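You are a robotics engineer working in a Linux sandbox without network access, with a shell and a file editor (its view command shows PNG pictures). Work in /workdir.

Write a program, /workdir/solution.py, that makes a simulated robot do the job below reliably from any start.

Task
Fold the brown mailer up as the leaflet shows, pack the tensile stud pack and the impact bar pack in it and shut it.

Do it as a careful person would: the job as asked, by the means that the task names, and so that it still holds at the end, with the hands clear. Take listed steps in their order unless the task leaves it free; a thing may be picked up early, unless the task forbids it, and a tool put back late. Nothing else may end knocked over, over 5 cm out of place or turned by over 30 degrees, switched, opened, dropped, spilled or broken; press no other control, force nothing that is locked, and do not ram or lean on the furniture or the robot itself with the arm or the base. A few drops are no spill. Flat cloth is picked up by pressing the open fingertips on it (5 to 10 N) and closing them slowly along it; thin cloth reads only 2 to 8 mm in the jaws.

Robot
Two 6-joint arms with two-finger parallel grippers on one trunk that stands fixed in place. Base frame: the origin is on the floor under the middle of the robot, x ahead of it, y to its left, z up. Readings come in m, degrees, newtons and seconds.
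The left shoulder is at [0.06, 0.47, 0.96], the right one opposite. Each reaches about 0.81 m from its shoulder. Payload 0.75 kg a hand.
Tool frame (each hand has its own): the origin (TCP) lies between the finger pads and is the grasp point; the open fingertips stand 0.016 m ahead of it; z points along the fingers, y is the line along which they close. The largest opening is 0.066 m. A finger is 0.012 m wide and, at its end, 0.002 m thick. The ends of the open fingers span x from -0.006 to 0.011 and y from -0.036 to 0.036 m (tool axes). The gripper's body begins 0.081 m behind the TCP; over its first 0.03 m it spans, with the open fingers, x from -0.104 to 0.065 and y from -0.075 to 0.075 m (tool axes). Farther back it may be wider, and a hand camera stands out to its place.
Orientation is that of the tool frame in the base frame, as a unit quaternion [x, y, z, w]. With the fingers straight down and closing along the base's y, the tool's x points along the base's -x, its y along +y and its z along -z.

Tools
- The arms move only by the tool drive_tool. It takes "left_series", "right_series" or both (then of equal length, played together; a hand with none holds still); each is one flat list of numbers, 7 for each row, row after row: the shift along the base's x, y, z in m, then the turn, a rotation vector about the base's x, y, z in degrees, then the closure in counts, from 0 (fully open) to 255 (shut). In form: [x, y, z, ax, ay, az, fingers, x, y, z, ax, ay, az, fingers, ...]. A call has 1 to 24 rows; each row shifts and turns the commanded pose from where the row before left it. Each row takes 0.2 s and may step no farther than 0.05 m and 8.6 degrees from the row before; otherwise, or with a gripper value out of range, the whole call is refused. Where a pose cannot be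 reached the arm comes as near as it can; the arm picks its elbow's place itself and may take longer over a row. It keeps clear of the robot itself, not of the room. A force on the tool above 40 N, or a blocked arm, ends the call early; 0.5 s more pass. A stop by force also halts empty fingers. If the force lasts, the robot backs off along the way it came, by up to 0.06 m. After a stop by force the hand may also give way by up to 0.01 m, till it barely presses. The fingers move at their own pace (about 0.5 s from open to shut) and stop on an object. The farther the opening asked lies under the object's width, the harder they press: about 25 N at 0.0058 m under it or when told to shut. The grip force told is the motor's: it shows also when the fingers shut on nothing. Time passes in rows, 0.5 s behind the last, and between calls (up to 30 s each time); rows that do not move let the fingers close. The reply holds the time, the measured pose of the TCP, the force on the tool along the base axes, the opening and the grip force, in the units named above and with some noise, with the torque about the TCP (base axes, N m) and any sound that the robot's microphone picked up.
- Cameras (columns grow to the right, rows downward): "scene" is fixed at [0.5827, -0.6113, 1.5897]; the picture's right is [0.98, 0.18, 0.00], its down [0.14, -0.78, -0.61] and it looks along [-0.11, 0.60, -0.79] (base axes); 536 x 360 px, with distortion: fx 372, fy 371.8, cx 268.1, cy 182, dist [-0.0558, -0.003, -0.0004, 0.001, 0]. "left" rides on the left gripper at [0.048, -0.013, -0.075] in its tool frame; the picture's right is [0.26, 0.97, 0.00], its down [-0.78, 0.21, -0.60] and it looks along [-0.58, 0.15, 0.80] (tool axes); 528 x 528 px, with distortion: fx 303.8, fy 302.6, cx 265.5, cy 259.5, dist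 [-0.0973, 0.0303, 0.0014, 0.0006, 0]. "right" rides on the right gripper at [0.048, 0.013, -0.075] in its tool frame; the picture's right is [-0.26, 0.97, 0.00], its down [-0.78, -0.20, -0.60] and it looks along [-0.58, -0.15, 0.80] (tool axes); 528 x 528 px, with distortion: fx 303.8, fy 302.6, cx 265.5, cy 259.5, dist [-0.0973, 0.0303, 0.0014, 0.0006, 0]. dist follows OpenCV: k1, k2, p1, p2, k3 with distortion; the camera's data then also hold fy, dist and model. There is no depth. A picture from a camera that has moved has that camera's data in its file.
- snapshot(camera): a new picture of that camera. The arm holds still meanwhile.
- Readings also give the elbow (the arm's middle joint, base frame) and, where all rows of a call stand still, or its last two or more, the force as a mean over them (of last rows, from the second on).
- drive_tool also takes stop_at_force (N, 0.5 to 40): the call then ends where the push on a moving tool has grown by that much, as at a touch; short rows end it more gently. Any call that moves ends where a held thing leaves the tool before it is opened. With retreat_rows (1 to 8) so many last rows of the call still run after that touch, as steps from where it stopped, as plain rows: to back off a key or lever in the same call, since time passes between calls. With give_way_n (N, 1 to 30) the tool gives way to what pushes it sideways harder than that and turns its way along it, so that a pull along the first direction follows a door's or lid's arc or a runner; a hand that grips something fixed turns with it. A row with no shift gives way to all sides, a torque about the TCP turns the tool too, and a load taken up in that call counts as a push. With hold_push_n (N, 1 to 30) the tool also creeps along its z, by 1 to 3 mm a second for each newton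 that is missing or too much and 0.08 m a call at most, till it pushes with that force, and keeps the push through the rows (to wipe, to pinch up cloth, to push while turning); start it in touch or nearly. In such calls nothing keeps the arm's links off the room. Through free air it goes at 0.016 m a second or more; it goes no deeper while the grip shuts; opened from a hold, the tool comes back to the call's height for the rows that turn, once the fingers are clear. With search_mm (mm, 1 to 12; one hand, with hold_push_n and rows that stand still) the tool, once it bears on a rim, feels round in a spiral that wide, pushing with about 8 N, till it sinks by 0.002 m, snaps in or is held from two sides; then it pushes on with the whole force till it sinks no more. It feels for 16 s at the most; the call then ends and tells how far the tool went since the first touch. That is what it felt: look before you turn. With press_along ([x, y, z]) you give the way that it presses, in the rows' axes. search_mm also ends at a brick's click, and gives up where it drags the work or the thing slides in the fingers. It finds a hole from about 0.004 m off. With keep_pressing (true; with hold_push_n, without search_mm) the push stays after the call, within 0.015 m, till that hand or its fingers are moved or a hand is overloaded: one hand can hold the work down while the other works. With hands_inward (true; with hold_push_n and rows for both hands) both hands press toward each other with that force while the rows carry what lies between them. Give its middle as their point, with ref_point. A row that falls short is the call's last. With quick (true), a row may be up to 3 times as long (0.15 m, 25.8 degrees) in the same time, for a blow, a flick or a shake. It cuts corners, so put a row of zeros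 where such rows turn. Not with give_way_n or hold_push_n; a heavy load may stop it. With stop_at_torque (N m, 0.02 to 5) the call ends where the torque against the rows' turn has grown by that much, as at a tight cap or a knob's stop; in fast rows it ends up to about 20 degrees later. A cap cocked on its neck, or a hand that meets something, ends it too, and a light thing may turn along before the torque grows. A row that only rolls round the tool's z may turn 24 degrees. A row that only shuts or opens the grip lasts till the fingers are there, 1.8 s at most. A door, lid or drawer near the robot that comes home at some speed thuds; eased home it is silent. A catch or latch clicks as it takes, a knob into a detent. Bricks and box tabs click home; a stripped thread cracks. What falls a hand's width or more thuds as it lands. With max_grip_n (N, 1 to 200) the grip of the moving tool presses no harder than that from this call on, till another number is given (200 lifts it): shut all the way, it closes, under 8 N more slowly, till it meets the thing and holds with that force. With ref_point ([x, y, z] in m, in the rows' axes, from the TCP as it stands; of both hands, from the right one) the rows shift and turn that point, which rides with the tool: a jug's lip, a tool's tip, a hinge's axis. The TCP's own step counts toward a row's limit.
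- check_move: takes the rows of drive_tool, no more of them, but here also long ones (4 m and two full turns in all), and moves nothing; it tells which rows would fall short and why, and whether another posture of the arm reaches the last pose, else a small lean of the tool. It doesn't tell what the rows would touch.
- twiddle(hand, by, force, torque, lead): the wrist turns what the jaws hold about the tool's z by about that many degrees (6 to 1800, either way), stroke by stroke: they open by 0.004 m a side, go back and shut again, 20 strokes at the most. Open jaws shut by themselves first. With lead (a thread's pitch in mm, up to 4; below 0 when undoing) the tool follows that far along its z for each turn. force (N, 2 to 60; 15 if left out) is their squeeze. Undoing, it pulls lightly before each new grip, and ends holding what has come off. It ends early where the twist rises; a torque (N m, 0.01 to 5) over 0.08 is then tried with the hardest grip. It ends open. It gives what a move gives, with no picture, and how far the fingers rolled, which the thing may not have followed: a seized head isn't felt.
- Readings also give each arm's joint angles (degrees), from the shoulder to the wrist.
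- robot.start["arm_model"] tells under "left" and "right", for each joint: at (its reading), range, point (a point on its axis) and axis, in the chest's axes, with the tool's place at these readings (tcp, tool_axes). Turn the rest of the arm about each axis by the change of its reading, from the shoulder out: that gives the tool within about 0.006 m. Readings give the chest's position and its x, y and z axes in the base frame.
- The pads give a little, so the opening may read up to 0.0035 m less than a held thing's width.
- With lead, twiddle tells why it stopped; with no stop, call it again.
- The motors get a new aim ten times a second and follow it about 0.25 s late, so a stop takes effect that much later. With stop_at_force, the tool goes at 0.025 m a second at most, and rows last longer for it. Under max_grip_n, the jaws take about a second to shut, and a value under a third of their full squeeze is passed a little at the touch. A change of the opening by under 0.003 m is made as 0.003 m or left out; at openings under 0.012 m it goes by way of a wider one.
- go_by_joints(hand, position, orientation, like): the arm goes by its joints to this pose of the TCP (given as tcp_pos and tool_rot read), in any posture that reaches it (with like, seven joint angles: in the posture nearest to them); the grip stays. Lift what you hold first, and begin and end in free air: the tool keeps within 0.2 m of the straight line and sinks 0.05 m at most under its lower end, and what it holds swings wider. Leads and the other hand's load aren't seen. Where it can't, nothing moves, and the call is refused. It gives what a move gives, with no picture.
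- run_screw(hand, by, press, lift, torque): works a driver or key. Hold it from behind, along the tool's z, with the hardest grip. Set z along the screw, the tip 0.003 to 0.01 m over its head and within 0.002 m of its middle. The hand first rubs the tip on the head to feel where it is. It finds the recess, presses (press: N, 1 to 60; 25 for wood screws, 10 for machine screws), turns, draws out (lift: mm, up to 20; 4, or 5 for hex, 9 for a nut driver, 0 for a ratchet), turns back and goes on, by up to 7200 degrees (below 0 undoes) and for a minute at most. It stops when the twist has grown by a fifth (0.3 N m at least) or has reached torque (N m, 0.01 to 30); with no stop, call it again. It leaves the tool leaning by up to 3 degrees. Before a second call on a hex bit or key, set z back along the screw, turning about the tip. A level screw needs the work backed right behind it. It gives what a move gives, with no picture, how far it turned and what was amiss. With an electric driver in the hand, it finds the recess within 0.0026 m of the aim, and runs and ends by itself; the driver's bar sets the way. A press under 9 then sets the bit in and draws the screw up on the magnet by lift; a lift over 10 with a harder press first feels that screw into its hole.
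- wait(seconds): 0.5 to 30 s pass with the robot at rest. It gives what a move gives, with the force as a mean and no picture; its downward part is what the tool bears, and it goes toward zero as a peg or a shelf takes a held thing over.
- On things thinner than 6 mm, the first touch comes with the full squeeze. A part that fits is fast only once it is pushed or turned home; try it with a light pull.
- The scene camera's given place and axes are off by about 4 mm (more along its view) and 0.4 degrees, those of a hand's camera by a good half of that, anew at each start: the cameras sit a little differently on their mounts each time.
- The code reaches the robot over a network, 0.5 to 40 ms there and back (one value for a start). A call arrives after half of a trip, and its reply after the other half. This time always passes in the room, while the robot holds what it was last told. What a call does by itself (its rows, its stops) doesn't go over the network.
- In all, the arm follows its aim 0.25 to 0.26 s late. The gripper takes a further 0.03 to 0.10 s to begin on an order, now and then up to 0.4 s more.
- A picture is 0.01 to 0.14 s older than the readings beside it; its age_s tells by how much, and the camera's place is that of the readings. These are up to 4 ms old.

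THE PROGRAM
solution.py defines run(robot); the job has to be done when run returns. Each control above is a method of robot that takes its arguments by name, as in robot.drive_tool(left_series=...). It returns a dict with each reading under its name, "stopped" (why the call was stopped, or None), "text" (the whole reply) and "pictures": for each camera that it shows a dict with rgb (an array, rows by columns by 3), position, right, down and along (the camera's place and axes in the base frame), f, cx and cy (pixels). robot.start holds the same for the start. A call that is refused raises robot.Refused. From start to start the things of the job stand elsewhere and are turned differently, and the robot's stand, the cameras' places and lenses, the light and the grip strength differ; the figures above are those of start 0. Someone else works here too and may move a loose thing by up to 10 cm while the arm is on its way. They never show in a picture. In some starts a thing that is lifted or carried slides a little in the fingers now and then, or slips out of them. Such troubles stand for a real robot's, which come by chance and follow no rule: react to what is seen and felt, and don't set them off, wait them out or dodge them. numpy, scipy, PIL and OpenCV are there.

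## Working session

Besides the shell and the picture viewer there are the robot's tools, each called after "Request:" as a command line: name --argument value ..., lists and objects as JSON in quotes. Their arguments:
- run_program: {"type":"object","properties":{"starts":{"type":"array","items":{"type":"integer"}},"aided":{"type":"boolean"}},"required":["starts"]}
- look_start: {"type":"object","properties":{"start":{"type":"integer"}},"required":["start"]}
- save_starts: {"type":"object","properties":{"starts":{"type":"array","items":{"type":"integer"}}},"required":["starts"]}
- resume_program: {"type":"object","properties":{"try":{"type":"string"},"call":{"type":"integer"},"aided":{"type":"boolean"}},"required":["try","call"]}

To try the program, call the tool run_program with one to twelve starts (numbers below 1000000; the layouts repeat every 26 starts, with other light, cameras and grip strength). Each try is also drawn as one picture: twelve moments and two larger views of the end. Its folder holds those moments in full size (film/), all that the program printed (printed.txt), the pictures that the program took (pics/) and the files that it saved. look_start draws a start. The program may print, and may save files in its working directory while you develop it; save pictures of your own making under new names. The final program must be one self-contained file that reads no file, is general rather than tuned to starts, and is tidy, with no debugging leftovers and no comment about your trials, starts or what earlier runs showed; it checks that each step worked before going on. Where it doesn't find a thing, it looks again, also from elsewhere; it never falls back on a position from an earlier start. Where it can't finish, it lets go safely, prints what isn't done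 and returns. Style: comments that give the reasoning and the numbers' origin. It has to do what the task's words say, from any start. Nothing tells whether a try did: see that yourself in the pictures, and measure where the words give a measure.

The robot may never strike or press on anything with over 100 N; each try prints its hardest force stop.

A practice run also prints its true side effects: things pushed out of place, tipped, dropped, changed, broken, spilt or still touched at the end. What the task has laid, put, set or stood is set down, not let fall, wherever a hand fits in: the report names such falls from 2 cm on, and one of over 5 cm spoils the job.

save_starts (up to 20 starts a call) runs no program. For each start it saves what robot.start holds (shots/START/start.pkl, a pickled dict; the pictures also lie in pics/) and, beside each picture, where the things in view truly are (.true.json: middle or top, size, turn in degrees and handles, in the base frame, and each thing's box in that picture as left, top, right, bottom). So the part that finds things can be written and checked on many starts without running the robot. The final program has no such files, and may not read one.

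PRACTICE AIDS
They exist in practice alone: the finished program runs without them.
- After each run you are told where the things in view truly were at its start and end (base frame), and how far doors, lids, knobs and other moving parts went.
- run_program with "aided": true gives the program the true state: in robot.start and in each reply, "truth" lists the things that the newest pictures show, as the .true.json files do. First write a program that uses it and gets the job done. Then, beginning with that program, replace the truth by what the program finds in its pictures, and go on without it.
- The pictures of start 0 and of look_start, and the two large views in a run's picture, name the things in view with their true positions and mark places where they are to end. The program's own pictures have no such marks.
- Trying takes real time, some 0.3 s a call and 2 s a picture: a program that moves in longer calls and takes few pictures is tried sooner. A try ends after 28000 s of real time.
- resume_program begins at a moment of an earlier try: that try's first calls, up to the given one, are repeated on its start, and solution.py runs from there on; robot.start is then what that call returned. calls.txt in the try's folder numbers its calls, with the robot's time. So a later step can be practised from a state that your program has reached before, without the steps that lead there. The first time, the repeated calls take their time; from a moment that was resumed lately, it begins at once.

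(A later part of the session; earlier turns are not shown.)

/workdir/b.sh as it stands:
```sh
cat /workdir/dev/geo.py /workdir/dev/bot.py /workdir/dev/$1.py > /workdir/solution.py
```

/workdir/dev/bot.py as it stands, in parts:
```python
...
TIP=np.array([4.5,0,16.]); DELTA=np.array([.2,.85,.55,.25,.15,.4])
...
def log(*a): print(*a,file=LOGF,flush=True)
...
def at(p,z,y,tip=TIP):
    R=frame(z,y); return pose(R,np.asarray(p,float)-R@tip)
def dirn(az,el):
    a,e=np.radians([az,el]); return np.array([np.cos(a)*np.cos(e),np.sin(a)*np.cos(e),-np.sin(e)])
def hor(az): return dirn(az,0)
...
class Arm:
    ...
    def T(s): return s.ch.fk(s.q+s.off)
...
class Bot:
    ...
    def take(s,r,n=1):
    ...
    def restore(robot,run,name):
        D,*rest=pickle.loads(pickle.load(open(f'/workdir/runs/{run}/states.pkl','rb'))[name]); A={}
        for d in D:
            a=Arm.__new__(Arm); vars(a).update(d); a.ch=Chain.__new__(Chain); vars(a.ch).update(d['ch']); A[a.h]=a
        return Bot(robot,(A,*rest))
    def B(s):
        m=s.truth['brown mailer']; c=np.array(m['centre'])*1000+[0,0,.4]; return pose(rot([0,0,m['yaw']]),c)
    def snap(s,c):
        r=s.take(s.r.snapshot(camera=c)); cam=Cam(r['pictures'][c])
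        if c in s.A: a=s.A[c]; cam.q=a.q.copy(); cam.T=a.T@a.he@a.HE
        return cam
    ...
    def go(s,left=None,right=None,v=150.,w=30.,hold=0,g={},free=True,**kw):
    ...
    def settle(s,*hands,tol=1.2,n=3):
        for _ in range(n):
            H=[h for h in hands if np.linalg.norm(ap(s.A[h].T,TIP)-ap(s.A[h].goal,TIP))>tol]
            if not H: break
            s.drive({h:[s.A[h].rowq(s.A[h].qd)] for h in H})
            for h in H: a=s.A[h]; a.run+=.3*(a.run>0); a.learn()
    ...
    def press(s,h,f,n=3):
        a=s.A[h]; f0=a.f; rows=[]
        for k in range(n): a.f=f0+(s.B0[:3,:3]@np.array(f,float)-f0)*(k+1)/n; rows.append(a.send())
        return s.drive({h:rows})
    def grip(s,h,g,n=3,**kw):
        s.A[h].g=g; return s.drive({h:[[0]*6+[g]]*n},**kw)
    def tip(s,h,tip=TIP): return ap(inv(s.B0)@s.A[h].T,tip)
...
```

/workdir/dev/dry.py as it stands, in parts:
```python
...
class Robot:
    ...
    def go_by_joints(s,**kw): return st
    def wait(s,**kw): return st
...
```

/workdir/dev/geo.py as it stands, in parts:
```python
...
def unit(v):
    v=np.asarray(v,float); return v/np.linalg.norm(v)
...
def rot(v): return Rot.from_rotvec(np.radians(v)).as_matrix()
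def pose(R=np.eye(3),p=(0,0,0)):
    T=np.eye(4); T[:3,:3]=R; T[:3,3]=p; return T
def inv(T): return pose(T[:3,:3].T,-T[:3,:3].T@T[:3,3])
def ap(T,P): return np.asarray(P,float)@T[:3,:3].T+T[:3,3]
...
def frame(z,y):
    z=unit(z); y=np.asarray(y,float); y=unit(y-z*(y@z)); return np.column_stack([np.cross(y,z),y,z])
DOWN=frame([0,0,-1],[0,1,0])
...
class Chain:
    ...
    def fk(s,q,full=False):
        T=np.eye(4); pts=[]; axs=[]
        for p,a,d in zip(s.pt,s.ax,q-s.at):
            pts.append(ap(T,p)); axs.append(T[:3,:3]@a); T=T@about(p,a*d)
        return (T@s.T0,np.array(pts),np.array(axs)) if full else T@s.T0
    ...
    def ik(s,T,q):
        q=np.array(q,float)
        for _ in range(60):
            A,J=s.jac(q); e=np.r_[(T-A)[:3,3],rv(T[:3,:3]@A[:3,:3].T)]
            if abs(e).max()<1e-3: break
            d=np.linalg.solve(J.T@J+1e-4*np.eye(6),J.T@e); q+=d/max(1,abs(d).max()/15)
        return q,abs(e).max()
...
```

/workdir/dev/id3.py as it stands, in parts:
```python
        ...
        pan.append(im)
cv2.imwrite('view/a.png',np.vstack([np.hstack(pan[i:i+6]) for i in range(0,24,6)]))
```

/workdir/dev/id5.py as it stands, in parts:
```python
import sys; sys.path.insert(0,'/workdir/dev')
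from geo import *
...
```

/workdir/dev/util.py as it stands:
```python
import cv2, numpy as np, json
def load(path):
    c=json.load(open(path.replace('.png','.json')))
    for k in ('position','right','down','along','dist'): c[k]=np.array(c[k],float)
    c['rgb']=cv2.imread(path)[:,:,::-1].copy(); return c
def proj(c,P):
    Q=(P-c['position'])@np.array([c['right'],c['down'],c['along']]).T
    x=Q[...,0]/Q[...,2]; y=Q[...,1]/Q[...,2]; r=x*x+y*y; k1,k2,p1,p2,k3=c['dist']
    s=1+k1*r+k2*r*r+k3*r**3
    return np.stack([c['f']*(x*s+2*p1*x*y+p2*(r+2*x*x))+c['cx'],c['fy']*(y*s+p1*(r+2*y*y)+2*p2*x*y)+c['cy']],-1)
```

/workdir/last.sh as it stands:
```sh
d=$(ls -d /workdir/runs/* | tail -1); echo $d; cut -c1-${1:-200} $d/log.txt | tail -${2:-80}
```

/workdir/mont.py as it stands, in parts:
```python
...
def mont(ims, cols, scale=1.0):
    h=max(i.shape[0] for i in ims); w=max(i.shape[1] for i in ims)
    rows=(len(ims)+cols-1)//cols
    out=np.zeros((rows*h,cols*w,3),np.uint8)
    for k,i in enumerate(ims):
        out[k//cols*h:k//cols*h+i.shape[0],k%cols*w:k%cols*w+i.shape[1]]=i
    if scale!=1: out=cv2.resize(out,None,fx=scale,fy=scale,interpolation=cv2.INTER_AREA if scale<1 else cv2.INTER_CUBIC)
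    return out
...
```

```bash
cd /workdir && sh last.sh 900 | grep -v '^cal\|^   \['
```

```text
/workdir/runs/018_start4
MARK cal call 23
29 hold r tip [10.4 89.7  6. ] err [0.4 1.7 2. ] F [ 0. -4. 15.] box [0. 0. 1.] -53.0 0
33 above [-157.7   86.6    8.1] 0.0 -0.0 [ 9.  2. -5.] [0.371, 0.027, 0.742] -53.0
34 down [-157.    86.    -0.6] 0.0 -0.0 [-8. -1.  6.] [0.371, 0.027, 0.742] -53.0
35 edge [-155.2   86.    -0.6] 0.0 -0.0 [-11.  -0.   7.] [0.371, 0.027, 0.742] -53.0
36 push [-153.4   86.4   -0.4] 0.0 -0.0 [-14.  -0.   6.] [0.371, 0.027, 0.742] -53.0
37 a3 [-153.2   85.9    0.6] 0.9 0.0 [ 5.  3. -6.] [0.372, 0.026, 0.742] -53.0
38 a6 [-151.8   85.4    4.2] 4.4 -0.0 [-4. -0. -6.] [0.372, 0.025, 0.742] -53.0
39 a10 [-151.3   85.1    7.9] 8.0 -0.0 [-6.  1. -7.] [0.373, 0.025, 0.742] -53.0
40 a15 [-150.6   85.1   12.4] 12.7 -0.0 [-6. -1. -6.] [0.373, 0.025, 0.742] -53.0
41 a20 [-149.1   85.    18.2] 18.6 -0.0 [-5.  1. -7.] [0.373, 0.025, 0.742] -53.0
42 a25 [-147.8   85.    21.7] 22.5 -0.0 [-6.  2. -7.] [0.373, 0.025, 0.742] -53.0
43 a30 [-145.8   84.7   27. ] 28.0 -0.0 [-5.  1. -5.] [0.373, 0.025, 0.742] -53.0
45 off [-174.7   85.1   27.1] 8.9 -0.0 [ 8.  1. -5.] [0.373, 0.025, 0.742] -53.0
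46 later [-176.5   85.3   27.9] 8.9 -0.0 [ 6.  1. -6.] [0.373, 0.025, 0.742] -53.0
MARK lifted call 46
50 fold [-152.8   86.8   -0.5] 6.4 -0.0 [-23.  -1.  16.] [0.373, 0.025, 0.742] -53.0
52    released [-163.9   86.2    2.7] 7.0 -0.0 [ 7.  0. -5.] [0.373, 0.025, 0.742] -53.0
55 fold [-136.4   87.    10. ] 12.7 0.0 [-15.  -0.   4.] [0.381, 0.014, 0.742] -53.0
57    released [-165.1   85.7    2. ] 11.1 0.0 [ 8. -0. -7.] [0.381, 0.014, 0.742] -53.0
60 fold [-115.    86.5   24.5] 11.1 -0.0 [-8.  1.  4.] [0.381, 0.014, 0.742] -53.0
62    released [-164.6   85.9   10. ] 11.1 -0.0 [ 7. -1. -6.] [0.381, 0.014, 0.742] -53.0
65 fold [-100.    85.5   35.1] 11.1 -0.0 [-8. -1.  3.] [0.381, 0.014, 0.742] -53.0
67    released [-165.3   85.5   20.1] 11.1 -0.0 [ 8. -0. -5.] [0.381, 0.014, 0.742] -53.0
70 fold [-89.2  87.   35.8] 11.1 -0.0 [-5.  0.  2.] [0.381, 0.014, 0.742] -53.0
72    released [-165.2   87.1   19.5] 11.1 -0.0 [ 8.  1. -5.] [0.381, 0.014, 0.742] -53.0
75 fold [-74.1  85.2  34.9] 11.1 -0.0 [-10.  -0.   2.] [0.381, 0.014, 0.742] -53.0
77    released [-164.2   85.7   20.1] 11.1 -0.0 [ 8. -1. -6.] [0.381, 0.014, 0.742] -53.0
80 fold [-59.9  85.3  28.1] 11.1 -0.0 [-9.  0.  2.] [0.381, 0.014, 0.742] -53.0
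82    released [-165.    85.1   12.8] 11.1 -0.0 [ 7.  0. -6.] [0.381, 0.014, 0.742] -53.0
85 fold [-50.2  86.1  16.1] 11.1 -0.0 [-10.   1.   3.] [0.381, 0.014, 0.742] -53.0
87    released [-165.    86.6    2.5] 7.4 -0.0 [ 8. -0. -6.] [0.381, 0.014, 0.742] -53.0
90 fold [-48.9  85.7   5.6] 7.4 -0.0 [-10.   0.   3.] [0.381, 0.014, 0.742] -53.0
92    released [-165.3   86.6    2.4] 7.7 -0.0 [ 8. -1. -6.] [0.381, 0.014, 0.742] -53.0
94 later [-165.5   85.4   19.8] 7.7 -0.0 [ 7. -0. -5.] [0.381, 0.014, 0.742] -53.0
95 later [-165.5   85.4   19.8] 7.7 -0.0 [ 7. -0. -5.] [0.381, 0.014, 0.742] -53.0
[[0.4, 0.5, 0.2], [-1.2, 0.3, -0.2], [-1.1, -0.3, 0.8], [-0.7, -0.8, -0.9], [1.5, 1.2, 0.3], [-0.4, -0.6, 0.4], [1.3, -1.1, 1.1], [0.0, 1.3, 0.5], [3.4, -1.7, -0.6], [-1.6, -0.4, 0.1], [0.1, 0.1, -1.2], [0.2, 1.3, -0.9], [-0.6, -0.4, 2.0], [1.4, 0.2, 0.2], [-0.1, -0.4, -0.5], [0.5, 2.0, -1.1], [-0.6, -0.8, -0.8], [-1.5, 0.8, -0.2], [-0.3, -0.1, -0.7], [0.4, 0.5, 0.3], [0.8, -0.8, 0.7], [-0.7, 0.6, -0.4], [-0.3, -0.1, 0.0], [0.1, 0.8, -0.6], [0.2, -0.3, -0.0], [0.7, 0.5, -1.0], [-0.6, -0.1, 0.1], [-1.1, 0.7, -0.3], [0.8, 0.8, -0.5], [-0.4, 0.1, 0.3], [0.2, -0.8, 0.1], [1.3, -0.4, 0.5], [-0.7, -0.6, -0.2], [-1.0, 0.2, -0.4], [0.5, 0.3, 0.5], [-0.8, -0.5, 0.2], [0.3, 0.6, 0.4], [-0.5, 0.3, -0.9], [-0.8, 0.0, -0.2]]
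[[-0.19 -0.08 -0.1   0.33  0.15 -0.62]
 [ 0.98  1.13  1.11  1.21  1.02  1.44]] [[-0.09 -0.11  0.24  0.47  0.13 -0.61]
 [ 0.9   1.1   1.1   1.07  0.97  0.89]]
```

```bash
cd /workdir && cat > dev/e8.py <<'E'
def run(robot):
    b=Bot.restore(robot,'018_start4','cal'); B=b.B0
    Rp=lambda z:B@at([40,88,z],unit(dirn(90,45)+[-.35,0,0]),hor(180))
    b.go(right=Rp(60),g={'right':255}); b.go(right=Rp(12),v=60); b.settle('right')
    b.go(right=Rp(4),v=30,free=False); b.press('right',[0,0,-15]); b.say('hold',hands=['right'])
    def say(t): b.snap('scene'); log(b.n,t,b.tip('left',tp).round(1),b.ang['bearL'] if 'bearL' in b.fresh else None,b.ang['back'],(B[:3,:3].T@b.L.F).round(0),b.truth['brown mailer']['centre'],b.truth['brown mailer']['yaw'])
    tp=np.array([4.5,-34,16.])
    Lp=lambda x,z,t=10:B@at([x,86,z],dirn(0,90-t),dirn(0,-t),tp)
    cs=lambda a:(np.cos(np.radians(a)),np.sin(np.radians(a)))
    b.go(left=Lp(-157,60),g={'left':0}); b.go(left=Lp(-157,8),v=60); b.settle('left')
    b.go(left=Lp(-157,-1.5),v=30,free=False); b.go(left=Lp(-152.5,-1.),v=30,free=False); b.press('left',[5,0,0])
    b.go(left=[Lp(-94.9-58*cs(a)[0],-1+58*cs(a)[1]) for a in range(5,56,5)],v=25,free=False); say('a55')
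    b.L.f=np.zeros(3); b.go(left=Lp(-170,50),v=60); say('off'); tp=TIP
    for top in(75,90,105,120,135,150,165):
        a0=b.ang['bearL']; dx=ap(inv(B),np.array(b.truth['brown mailer']['centre'])*1000)[0]
        def P(a):
            c,s=cs(a)
            return Lp(dx-94.9-58*c-8,58*s-10) if a<70 else Lp(dx-94.9-48*c-4*s,48*s-4*c)
        b.go(left=Lp(-175,58*cs(a0)[1]-10),g={'left':255})
        b.go(left=[P(a) for a in np.arange(top,a0-8,-7.5)[::-1]],v=40,free=False); say(f'fold {top}')
        b.go(left=[P(a) for a in np.arange(top,a0-8,-15)],v=80,free=False); b.go(left=Lp(-175,50)); say('   released')
    robot.wait(seconds=30); say('later')
E
sh b.sh e8; python3 dev/dry.py 4 2>&1 | tail -3
```

```text
left min [  34.   -7.   93.   -4.   18. -108.] max [ 47.  37. 124.   2.  79.  30.]
right min [ 33.  -7.  77.  -2.   9. -71.] max [ 50.  54. 106.  77.  79.  32.]
```

Request:
resume_program --try "018_start4" --call 23 --aided true

```text
start 4: the program ran to its end; ended at 152 s after 60 calls; force stops 0; side effects: sp mailer back is still touched; picture: runs/019_start4/film.png
truly, at the start (base frame, m): brown mailer middle [0.371, 0.027, 0.741], turned -53.0 degrees; tensile stud pack middle [0.647, -0.148, 0.756], turned -17.0 degrees; brown mailer inside top [0.375, 0.029, 0.743], turned -53.0 degrees; impact bar pack middle [0.62, -0.24, 0.756], turned -17.0 degrees; brown mailer left outer wall middle [0.294, 0.129, 0.741], turned to 0.0 degrees (shut 90.0, open 0.0); brown mailer left wall top middle [0.274, 0.155, 0.741], turned to 0.0 degrees (shut 90.0, open 0.0); brown mailer left front ear middle [0.226, 0.07, 0.741], turned to -0.0 degrees (shut 90.0, open 0.0); brown mailer left inner wall middle [0.255, 0.181, 0.741],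 turned to 0.0 degrees (shut 90.0, open 0.0); brown mailer left back ear middle [0.369, 0.179, 0.741], turned to 0.0 degrees (shut 90.0, open 0.0); brown mailer front wall middle [0.299, -0.028, 0.741], turned to 0.0 degrees (shut 90.0, open 0.0); brown mailer back wall middle [0.444, 0.082, 0.741], turned to -0.0 degrees (shut 90.0, open 0.0); brown mailer left lid wing middle [0.451, 0.223, 0.741], turned to 0.0 degrees (shut 90.0, open 0.0); brown mailer lid middle [0.515, 0.136, 0.741], turned to -0.0 degrees (shut 90.0, open 0.0); brown mailer right outer wall middle [0.449, -0.075, 0.741], turned to 0.0 degrees (shut 90.0, open 0.0); brown mailer right front ear middle [0.374, -0.125, 0.741], turned to -0.0 degrees (shut 90.0, open 0.0); brown mailer right back ear middle [0.517, -0.016, 0.741], turned to 0.0 degrees (shut 90.0, open 0.0)
truly, at the end (base frame, m): brown mailer middle [0.373, 0.025, 0.742], turned -53.0 degrees; tensile stud pack middle [0.647, -0.148, 0.756], turned -17.0 degrees; brown mailer inside top [0.376, 0.027, 0.743], turned -53.0 degrees; impact bar pack middle [0.62, -0.24, 0.756], turned -17.0 degrees; brown mailer back wall middle [0.446, 0.08, 0.741], turned to -0.0 degrees (shut 90.0, open 0.0); brown mailer right back ear middle [0.518, -0.019, 0.742], turned to 0.0 degrees (shut 90.0, open 0.0); brown mailer left back ear middle [0.386, 0.157, 0.769], turned to 85.1 degrees (shut 90.0, open 0.0); brown mailer lid middle [0.517, 0.134, 0.741], turned to 0.0 degrees (shut 90.0, open 0.0); brown mailer left inner wall middle [0.257, 0.179, 0.742], turned to -0.0 degrees (shut 90.0, open 0.0); brown mailer left wall top middle [0.276, 0.153, 0.742], turned to -0.0 degrees (shut 90.0, open 0.0); brown mailer left outer wall middle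 [0.296, 0.127, 0.742], turned to 0.0 degrees (shut 90.0, open 0.0); brown mailer right lid wing middle [0.584, 0.048, 0.742], turned to 0.0 degrees (shut 90.0, open 0.0); brown mailer right outer wall middle [0.45, -0.077, 0.742], turned to 0.0 degrees (shut 90.0, open 0.0); brown mailer left lid wing middle [0.452, 0.221, 0.742], turned to 0.1 degrees (shut 90.0, open 0.0); brown mailer right wall top middle [0.47, -0.103, 0.742], turned to -0.0 degrees (shut 90.0, open 0.0); brown mailer right inner wall middle [0.489, -0.129, 0.742], turned to -0.0 degrees (shut 90.0, open 0.0)
truly, parts that move: brown mailer left outer wall turns from 90 (shut) to 0 (open) degrees: 0 at the start, 0 to 0 on the way, 0 at the end; brown mailer left wall top turns from 90 (shut) to 0 (open) degrees: 0 at the start, 0 to 0 on the way, -0 at the end; brown mailer left front ear turns from 90 (shut) to 0 (open) degrees: -0 at the start, -0 to -0 on the way, -0 at the end; brown mailer left inner wall turns from 90 (shut) to 0 (open) degrees: 0 at the start, 0 to 0 on the way, -0 at the end; brown mailer left back ear turns from 90 (shut) to 0 (open) degrees: 0 at the start, 0 to 165.3 on the way, 85.1 at the end; brown mailer front wall turns from 90 (shut) to 0 (open) degrees: 0 at the start, 0 to 0 on the way, -0 at the end; brown mailer back wall turns from 90 (shut) to 0 (open) degrees: -0 at the start, -0 to -0 on the way, -0 at the end; brown mailer left lid wing turns from 90 (shut) to 0 (open) degrees: 0 at the start, 0 to 0.1 on the way, 0.1 at the end
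```

```bash
cd /workdir && sh last.sh 900 | grep -v '^cal\|^   \['
```

```text
/workdir/runs/019_start4
28 hold r tip [40.3 90.3  6.2] err [0.3 2.3 2.2] F [ 2. -4. 13.] box [0. 0. 1.] -53.0 0
37 a55 [-122.6   86.4   50.8] 62.5 -0.0 [-12.  -1.   6.] [0.372, 0.026, 0.742] -53.0
39 off [-169.9   86.5   49.8] 28.1 -0.0 [ 9. -1. -3.] [0.372, 0.026, 0.742] -53.0
42 fold 75 [-110.2   87.6   46.6] 77.1 0.0 [-9.  1.  4.] [0.373, 0.025, 0.742] -53.0
45    released [-175.1   86.5   49.9] 36.8 0.0 [ 7.  0. -5.] [0.373, 0.025, 0.742] -53.0
48 fold 90 [-97.2  87.   47.7] 90.5 0.0 [-10.   0.   2.] [0.373, 0.025, 0.742] -53.0
51    released [-174.2   84.4   49.2] 44.2 0.0 [ 8.  1. -4.] [0.373, 0.025, 0.742] -53.0
54 fold 105 [-85.1  88.4  46.6] 103.3 0.0 [-10.   0.   2.] [0.373, 0.025, 0.742] -53.0
57    released [-174.3   86.3   50.4] 51.0 0.0 [ 8.  0. -4.] [0.373, 0.025, 0.742] -53.0
60 fold 120 [-73.1  88.3  42.6] 119.2 0.0 [-11.   0.   3.] [0.373, 0.025, 0.742] -53.0
63    released [-174.6   87.2   49.2] 59.5 0.0 [ 8. -0. -4.] [0.373, 0.025, 0.742] -53.0
66 fold 135 [-62.4  86.9  37.1] 133.4 0.0 [-11.  -0.   2.] [0.373, 0.025, 0.742] -53.0
69    released [-174.4   85.9   51.3] 67.5 0.0 [ 8.  0. -4.] [0.373, 0.025, 0.742] -53.0
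72 fold 150 [-54.7  87.3  26.1] 149.7 0.0 [-10.   0.   3.] [0.373, 0.025, 0.742] -53.0
75    released [-176.1   86.2   49.2] 76.2 0.0 [ 8.  0. -5.] [0.373, 0.025, 0.742] -53.0
78 fold 165 [-48.6  87.4  14.7] 165.3 -0.0 [-10.   0.   3.] [0.373, 0.025, 0.742] -53.0
81    released [-174.6   86.5   49.5] 85.1 -0.0 [ 8.  1. -5.] [0.373, 0.025, 0.742] -53.0
82 later [-174.6   86.5   49.5] 85.1 -0.0 [ 8.  1. -5.] [0.373, 0.025, 0.742] -53.0
```

```bash
cd /workdir
cat > dev/maps.py <<'E'
import sys; sys.path.insert(0,'/workdir/dev'); sys.path.insert(0,'/workdir')
from util import *; from mont import mont
ims=[]; s=0.003
for i in range(26):
    c=load(f'shots/{i}/pics/000_scene.png')
    ys=np.arange(0.6,-0.42,-s); xs=np.arange(0.9,0.09,-s)
    Y,X=np.meshgrid(ys,xs); uv=proj(c,np.stack([X,Y,0*X+0.74],-1)).astype(np.float32)
    im=cv2.remap(c['rgb'][:,:,::-1],uv[...,0],uv[...,1],cv2.INTER_CUBIC)
    im=np.clip(im*(120/im.mean()),0,255).astype(np.uint8)
    P=lambda x,y:(int((0.6-y)/s),int((0.9-x)/s))
    for y in(.47,-.47): cv2.circle(im,P(.06,y),int(.6/s),(0,0,255),1)
    cv2.line(im,P(.18,.6),P(.18,-.5),(255,255,0)); cv2.drawMarker(im,P(.35,.05),(255,0,0),0,10)
    cv2.putText(im,str(i),(3,16),0,.6,(0,255,255),2); ims.append(im)
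cv2.imwrite('view/a.png',mont(ims[:25],5))
E
python3 dev/maps.py
```

```text
(no output)
```

View /workdir/view/a.png

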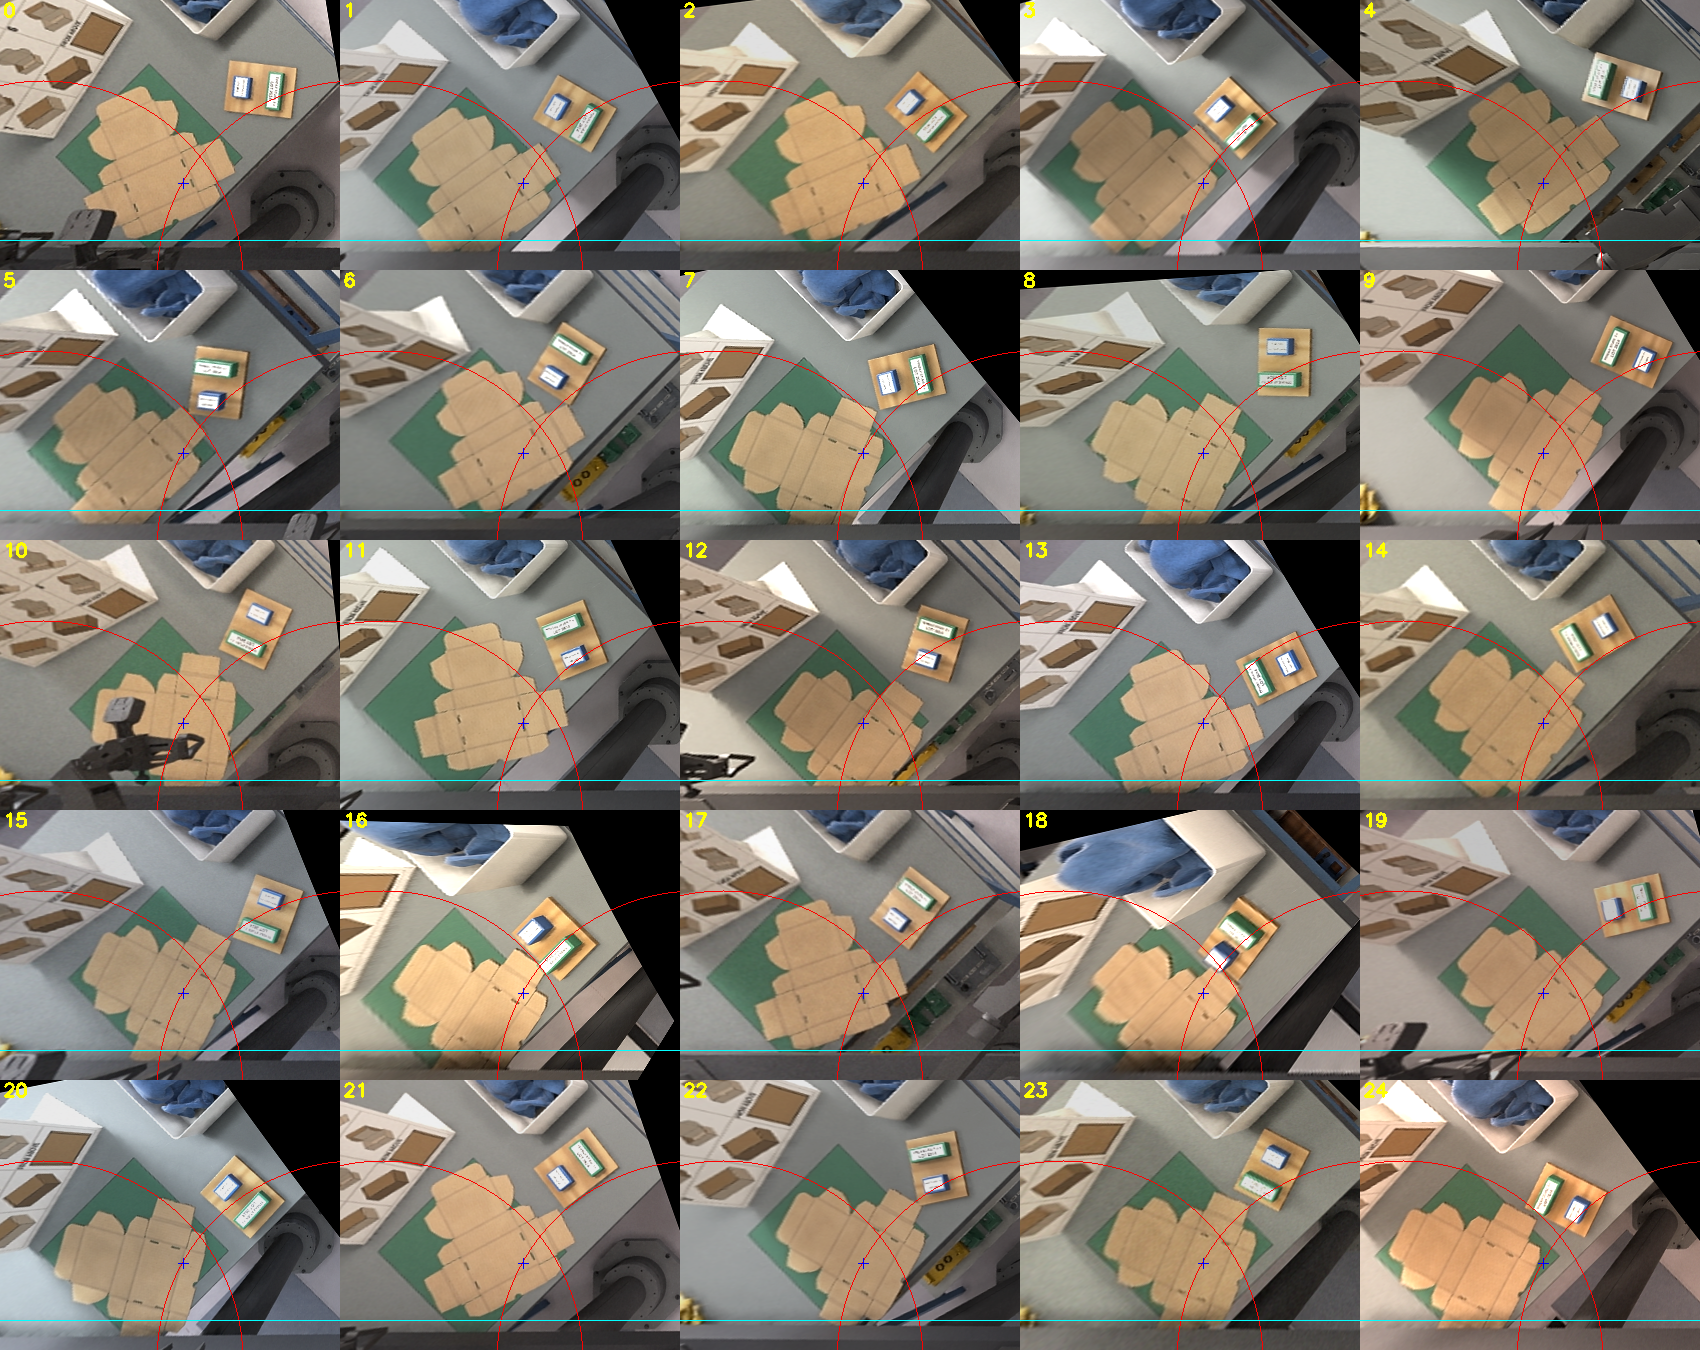

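```bash
cd /workdir
cat > dev/e10.py <<'E'
def run(robot):
    b=Bot.restore(robot,'018_start4','cal'); D=[]
    P=np.array([400,-120,900.]); b.go(right=pose(DOWN,P))
    L=b.L
    # left camera looks along -y at the right hand
    Rc=frame([0,-1,-.1],[0,0,-1]); C=pose(Rc,[400,170,1040]); 
    best=None
    for roll in(0,90,-90,180):
        T=C@pose(rot([0,0,roll]))@inv(L.he@L.HE); q,e=L.ch.ik(T,[70,0,110,40,-30,0]); log(roll,q,e)
        if e<.1 and abs(q[3:]).max()<150 and (best is None or abs(q[5])<abs(best[1][5])): best=(T,q)
    T=L.ch.fk(best[1]-L.off); b.take(robot.go_by_joints(hand='left',position=[float(x) for x in T[:3,3]/1000],orientation=[float(x) for x in Rot.from_matrix(T[:3,:3]).as_quat()]))
    for roll,g in((0,0),(45,0),(90,0),(90,255),(-90,0),(0,255)):
        b.go(right=pose(DOWN@rot([0,0,roll]),P),g={'right':g},hold=4); c=b.snap('left'); D.append((vars(c),b.R.T,b.R.w,b.R.ch.fk(b.R.q+b.R.off,True)[1]))
    W=[]
    for g in (0,30,60,90,120,150,180,200,210,220,230,240,255,230,200,150,90,0): b.grip('right',g); W.append((g,b.R.w))
    log(W); pickle.dump(D,open('D.pkl','wb'))
E
sh b.sh e10; python3 dev/dry.py 4 2>&1 | tail -3; cat /tmp/dry/log.txt
```

```text
left min [ 34.  -7. 106.  -4.  79.  30.] max [ 34.  -7. 106.  -4.  79.  30.]
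right min [ 33.  -7.  78.  -2.  70. -44.] max [ 47.  30. 106.  -2.  79. 136.]
0 [ 32.23  34.66 107.52 -47.09 -96.89 196.58] 2.6312493384577558e-08
90 [ 26.62  37.07  75.42 -97.98 -97.31 145.07] 8.087697606846493e-08
-90 [ 44.78   7.92 124.66 -14.06 -38.68 -97.99] 7.183310572145274e-06
180 [  35.05   12.82   92.77 -131.07  -53.88   87.27] 2.34504398577462e-07
[(0, 66.0), (30, 66.0), (60, 66.0), (90, 66.0), (120, 66.0), (150, 66.0), (180, 66.0), (200, 66.0), (210, 66.0), (220, 66.0), (230, 66.0), (240, 66.0), (255, 66.0), (230, 66.0), (200, 66.0), (150, 66.0), (90, 66.0), (0, 66.0)]
```

```bash
cd /workdir && ls && cat dev/geo.py
```

```text
b.sh
dev
last.sh
mont.py
pics
runs
shots
solution.py
start0
view
import numpy as np, cv2, pickle, json
from scipy.spatial.transform import Rotation as Rot
from scipy.optimize import least_squares
np.set_printoptions(precision=2, suppress=True, linewidth=200)
EX,EY,EZ=np.eye(3)
def unit(v):
    v=np.asarray(v,float); return v/np.linalg.norm(v)
def rv(R): return np.degrees(Rot.from_matrix(R).as_rotvec())
def rot(v): return Rot.from_rotvec(np.radians(v)).as_matrix()
def pose(R=np.eye(3),p=(0,0,0)):
    T=np.eye(4); T[:3,:3]=R; T[:3,3]=p; return T
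def inv(T): return pose(T[:3,:3].T,-T[:3,:3].T@T[:3,3])
def ap(T,P): return np.asarray(P,float)@T[:3,:3].T+T[:3,3]
def about(p,v):
    R=rot(v); p=np.asarray(p,float); return pose(R,p-R@p)
def frame(z,y):
    z=unit(z); y=np.asarray(y,float); y=unit(y-z*(y@z)); return np.column_stack([np.cross(y,z),y,z])
DOWN=frame([0,0,-1],[0,1,0])

THICK=2.8
def mirror(half): return half+[(-x,y) for x,y in half[::-1]]
def build_panels():
    P={}
    def add(n,parent,hp,d,poly): P[n]=dict(parent=parent,at=np.array([*hp,0.]),axis=np.cross([*d,0.],EZ),out=np.array([*d,0.]),poly=np.array(poly,float))
    add('base',None,(0,0),(1,0),mirror([(98.3,-61.5),(98.3,61.5)]))
    add('front','base',(0,-61.5),(0,-1),mirror([(95.3,-61.5),(95.3,-120.4),(10.5,-120.4),(9.1,-115.2),(5.3,-111.3)])+[(0,-110)][:0])
    add('back','base',(0,61.5),(0,1),mirror([(95.3,61.5),(95.3,120.6)]))
    add('lid','back',(0,120.6),(0,1),mirror([(87.3,120.6),(87.3,240.1)]))
    add('tuck','lid',(0,240.1),(0,1),mirror([(82.5,240.1),(82.5,270.6),(80.8,279),(76.1,286.2),(68.9,290.9),(60.5,292.6)]))
    for s,k in((-1,'L'),(1,'R')):
        f=lambda poly,t=1:[(s*x,t*y) for x,y in poly]
        ear=[(94.9,64.3),(149,64.3),(152.5,68),(152.5,102.5),(128,116.5),(94.9,118.7)]
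        add('fear'+k,'front',(s*94.9,-90),(s,0),f(ear,-1))
        add('bear'+k,'back',(s*94.9,90),(s,0),f(ear))
        add('outer'+k,'base',(s*98.3,0),(s,0),f([(98.3,-63),(157.4,-63),(157.4,63),(98.3,63)]))
        add('top'+k,'outer'+k,(s*157.4,0),(s,0),f([(157.4,-59.7),(164.1,-59.7),(164.1,59.7),(157.4,59.7)]))
        add('inner'+k,'top'+k,(s*164.1,0),(s,0),f([(164.1,-59.7),(221.7,-56.5),(221.7,56.5),(164.1,59.7)]))
        add('wing'+k,'lid',(s*87,180),(s,0),f([(87,123),(100,125),(110,131.5),(120,142.5),(130,157.5),(137.2,173),(137.2,215.8),(87,233.7)]))
    return P
PANELS=build_panels(); NAMES=list(PANELS); HINGES=NAMES[1:]
SLOTS=[np.array([(s*89.6,t*19.6),(s*93.7,t*19.6),(s*93.7,t*44.8),(s*89.6,t*44.8)]) for s in(-1,1) for t in(-1,1)]
def panel_poses(B,ang):
    T={'base':B}
    for n in HINGES:
        p=PANELS[n]; T[n]=T[p['parent']]@about(p['at'],p['axis']*ang.get(n,0.))
    return T
class Cam:
    def __init__(s,pic):
        s.rgb=pic['rgb']; R=np.column_stack([pic['right'],pic['down'],pic['along']]); U,_,V=np.linalg.svd(R)
        s.T0=pose(U@V,np.array(pic['position'])*1000); s.T=s.T0.copy()
        s.K=np.array([[pic['f'],0,pic['cx']],[0,pic.get('fy',pic['f']),pic['cy']],[0,0,1.]]); s.dist=np.array(pic.get('dist',np.zeros(5)),float)
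    def px(s,P):
        Q=ap(inv(s.T),P); z=np.maximum(Q[...,2],1e-3); x=Q[...,0]/z; y=Q[...,1]/z; r=x*x+y*y; k1,k2,p1,p2,k3=s.dist
        r=np.minimum(r,2.5); g=1+k1*r+k2*r*r+k3*r**3
        return np.stack([s.K[0,0]*(x*g+2*p1*x*y+p2*(r+2*x*x))+s.K[0,2],s.K[1,1]*(y*g+p1*(r+2*y*y)+2*p2*x*y)+s.K[1,2]],-1)
    def rays(s,uv):
        q=cv2.undistortPoints(np.asarray(uv,float).reshape(-1,1,2),s.K,s.dist).reshape(-1,2)
        return np.c_[q,np.ones(len(q))]@s.T[:3,:3].T
def flat_samples(step=5.):
    out=[]
    def free(m,n,me):
        q=m+n*1.2
        return not any(cv2.pointPolygonTest(p['poly'].astype(np.float32),tuple(q),True)>-3 for k,p in PANELS.items() if k!=me)
    for name,p in PANELS.items():
        poly=p['poly']; sg=np.sign(cv2.contourArea(poly.astype(np.float32),True))
        for a,b in zip(poly,np.roll(poly,-1,0)):
            L=np.linalg.norm(b-a); t=(b-a)/L; n=sg*np.array([t[1],-t[0]]); k=max(1,int(L/step))
            for u in (np.arange(k)+.5)/k:
                m=a+u*(b-a)
                if free(m,n,name) and not(name[:5]=='inner' and abs(n[0])>.9 and 18<abs(m[1])<47): out.append((*m,*n))
    for poly in SLOTS:
        sg=-np.sign(cv2.contourArea(poly.astype(np.float32),True))
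        for a,b in zip(poly,np.roll(poly,-1,0)):
            L=np.linalg.norm(b-a); t=(b-a)/L; n=sg*np.array([t[1],-t[0]]); k=max(1,int(L/step))
            for u in (np.arange(k)+.5)/k: out.append((*(a+u*(b-a)),*n))
    return np.array(out)
FLAT=flat_samples()
def samp(im,uv): return cv2.remap(im,uv[...,0].astype(np.float32),uv[...,1].astype(np.float32),cv2.INTER_LINEAR,borderMode=cv2.BORDER_REPLICATE)
def fit_flat(c,B,ranges=(40,30,20,12,8,5,3,3),dbg=None):
    im=cv2.GaussianBlur(c.rgb.astype(np.float32),(0,0),0.7); S=im.sum(2)
    red=(im[...,0]-0.5*im[...,1]-0.5*im[...,2]); card=red/(S/3+8)
    h,w=S.shape
    for rg in ranges:
        N=np.c_[FLAT[:,2:],0*FLAT[:,0]]@B[:3,:3].T; P=ap(B,np.c_[FLAT[:,:2],0*FLAT[:,0]])
        side=np.einsum('ij,ij->i',c.T[:3,3]-P,N)>0
        P=P+np.where(side,-1,1)[:,None]*THICK/2*B[:3,2]
        u=c.px(P); t=c.px(P+np.cross(N,B[:3,2]))-u; t/=np.linalg.norm(t,axis=1)[:,None]; n=np.c_[t[:,1],-t[:,0]]
        n*=np.sign(np.einsum('ij,ij->i',c.px(P+N)-u,n))[:,None]
        o=np.arange(-rg-3,rg+3.01,.5); U=u[:,None]+o[None,:,None]*n[:,None]
        pc=samp(card,U); pr=samp(red if rg<6 else card,U); ps=samp(S,U)
        g=pr[:,:-2]-pr[:,2:]; ok=(pc[:,:-12]>0.17)&(pc[:,12:]<0.1)&(ps[:,12:]>0.28*ps[:,:-12])
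        g=g[:,5:-5]*ok; k=g.argmax(1); i=np.arange(len(k)); kk=np.clip(k,1,g.shape[1]-2)
        gw=np.stack([g[i,kk-1],g[i,kk],g[i,kk+1]],1); d=o[6:-6][kk]+.5*np.clip((gw[:,0]-gw[:,2])/(2*(gw[:,0]-2*gw[:,1]+gw[:,2])-1e-9),-1,1)
        good=(g[i,k]>0)&(u>4).all(1)&(u[:,0]<w-5)&(u[:,1]<h-5)
        Pg,ng,tg=P[good],n[good],u[good]+d[good,None]*n[good]; T=c.T.copy()
        def res(x):
            c.T=pose(rot(x[3:])@T[:3,:3],T[:3,3]+x[:3])
            return np.r_[np.einsum('ij,ij->i',c.px(Pg)-tg,ng),(c.T[:3,3]-c.T0[:3,3])/10*rg/5,rv(c.T[:3,:3]@c.T0[:3,:3].T)/4*rg/5]
        r=least_squares(res,np.zeros(6),loss='cauchy',f_scale=max(.5,rg/6)); e=res(r.x)[:-6]
    if dbg is not None:
        v=c.rgb[:,:,::-1].copy()
        for q in np.clip(c.px(P),-9,999): cv2.circle(v,(int(round(q[0])),int(round(q[1]))),0,(255,0,0),-1)
        for q,ee in zip(tg,e): cv2.circle(v,(int(round(q[0])),int(round(q[1]))),1,(0,255,0) if abs(ee)<1 else (0,0,255),-1)
        dbg.append(v)
    return (abs(e)<1).sum(),np.median(abs(e)),(P[good],ng,tg,e,good)
class Chain:
    def __init__(s,m,chest=(0,0,960.)):
        j=[0,1,3,4,5,6]; s.at=np.array(m['at'])[j]; s.lim=np.array(m['range'])[j]
        s.pt=np.array(m['point'])[j]*1000+chest; s.ax=np.array([unit(m['axis'][k]) for k in j])
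        U,_,V=np.linalg.svd(np.array(m['tool_axes']).T); s.T0=pose(U@V,np.array(m['tcp'])*1000+chest)
    def fk(s,q,full=False):
        T=np.eye(4); pts=[]; axs=[]
        for p,a,d in zip(s.pt,s.ax,q-s.at):
            pts.append(ap(T,p)); axs.append(T[:3,:3]@a); T=T@about(p,a*d)
        return (T@s.T0,np.array(pts),np.array(axs)) if full else T@s.T0
    def jac(s,q):
        T,p,a=s.fk(q,True); return T,np.vstack([np.cross(a,T[:3,3]-p).T*np.pi/180,a.T])
    def ik(s,T,q):
        q=np.array(q,float)
        for _ in range(60):
            A,J=s.jac(q); e=np.r_[(T-A)[:3,3],rv(T[:3,:3]@A[:3,:3].T)]
            if abs(e).max()<1e-3: break
            d=np.linalg.solve(J.T@J+1e-4*np.eye(6),J.T@e); q+=d/max(1,abs(d).max()/15)
        return q,abs(e).max()
    def grav(s,q):
        T,p,a=s.fk(q,True); u=unit(p[2]-p[1])
        L=[(p[1]+226*u-24*np.cross(a[1],u),.8,1),(p[2]+(p[4]-p[2])*.49,1.11,2),(ap(T,[0,0,-106]),1.12,5)]
        return sum(np.einsum('ij,ij->i',np.cross(c-p,-EZ*9.81e-3*m),a)*(np.arange(6)<=last) for c,m,last in L)
```

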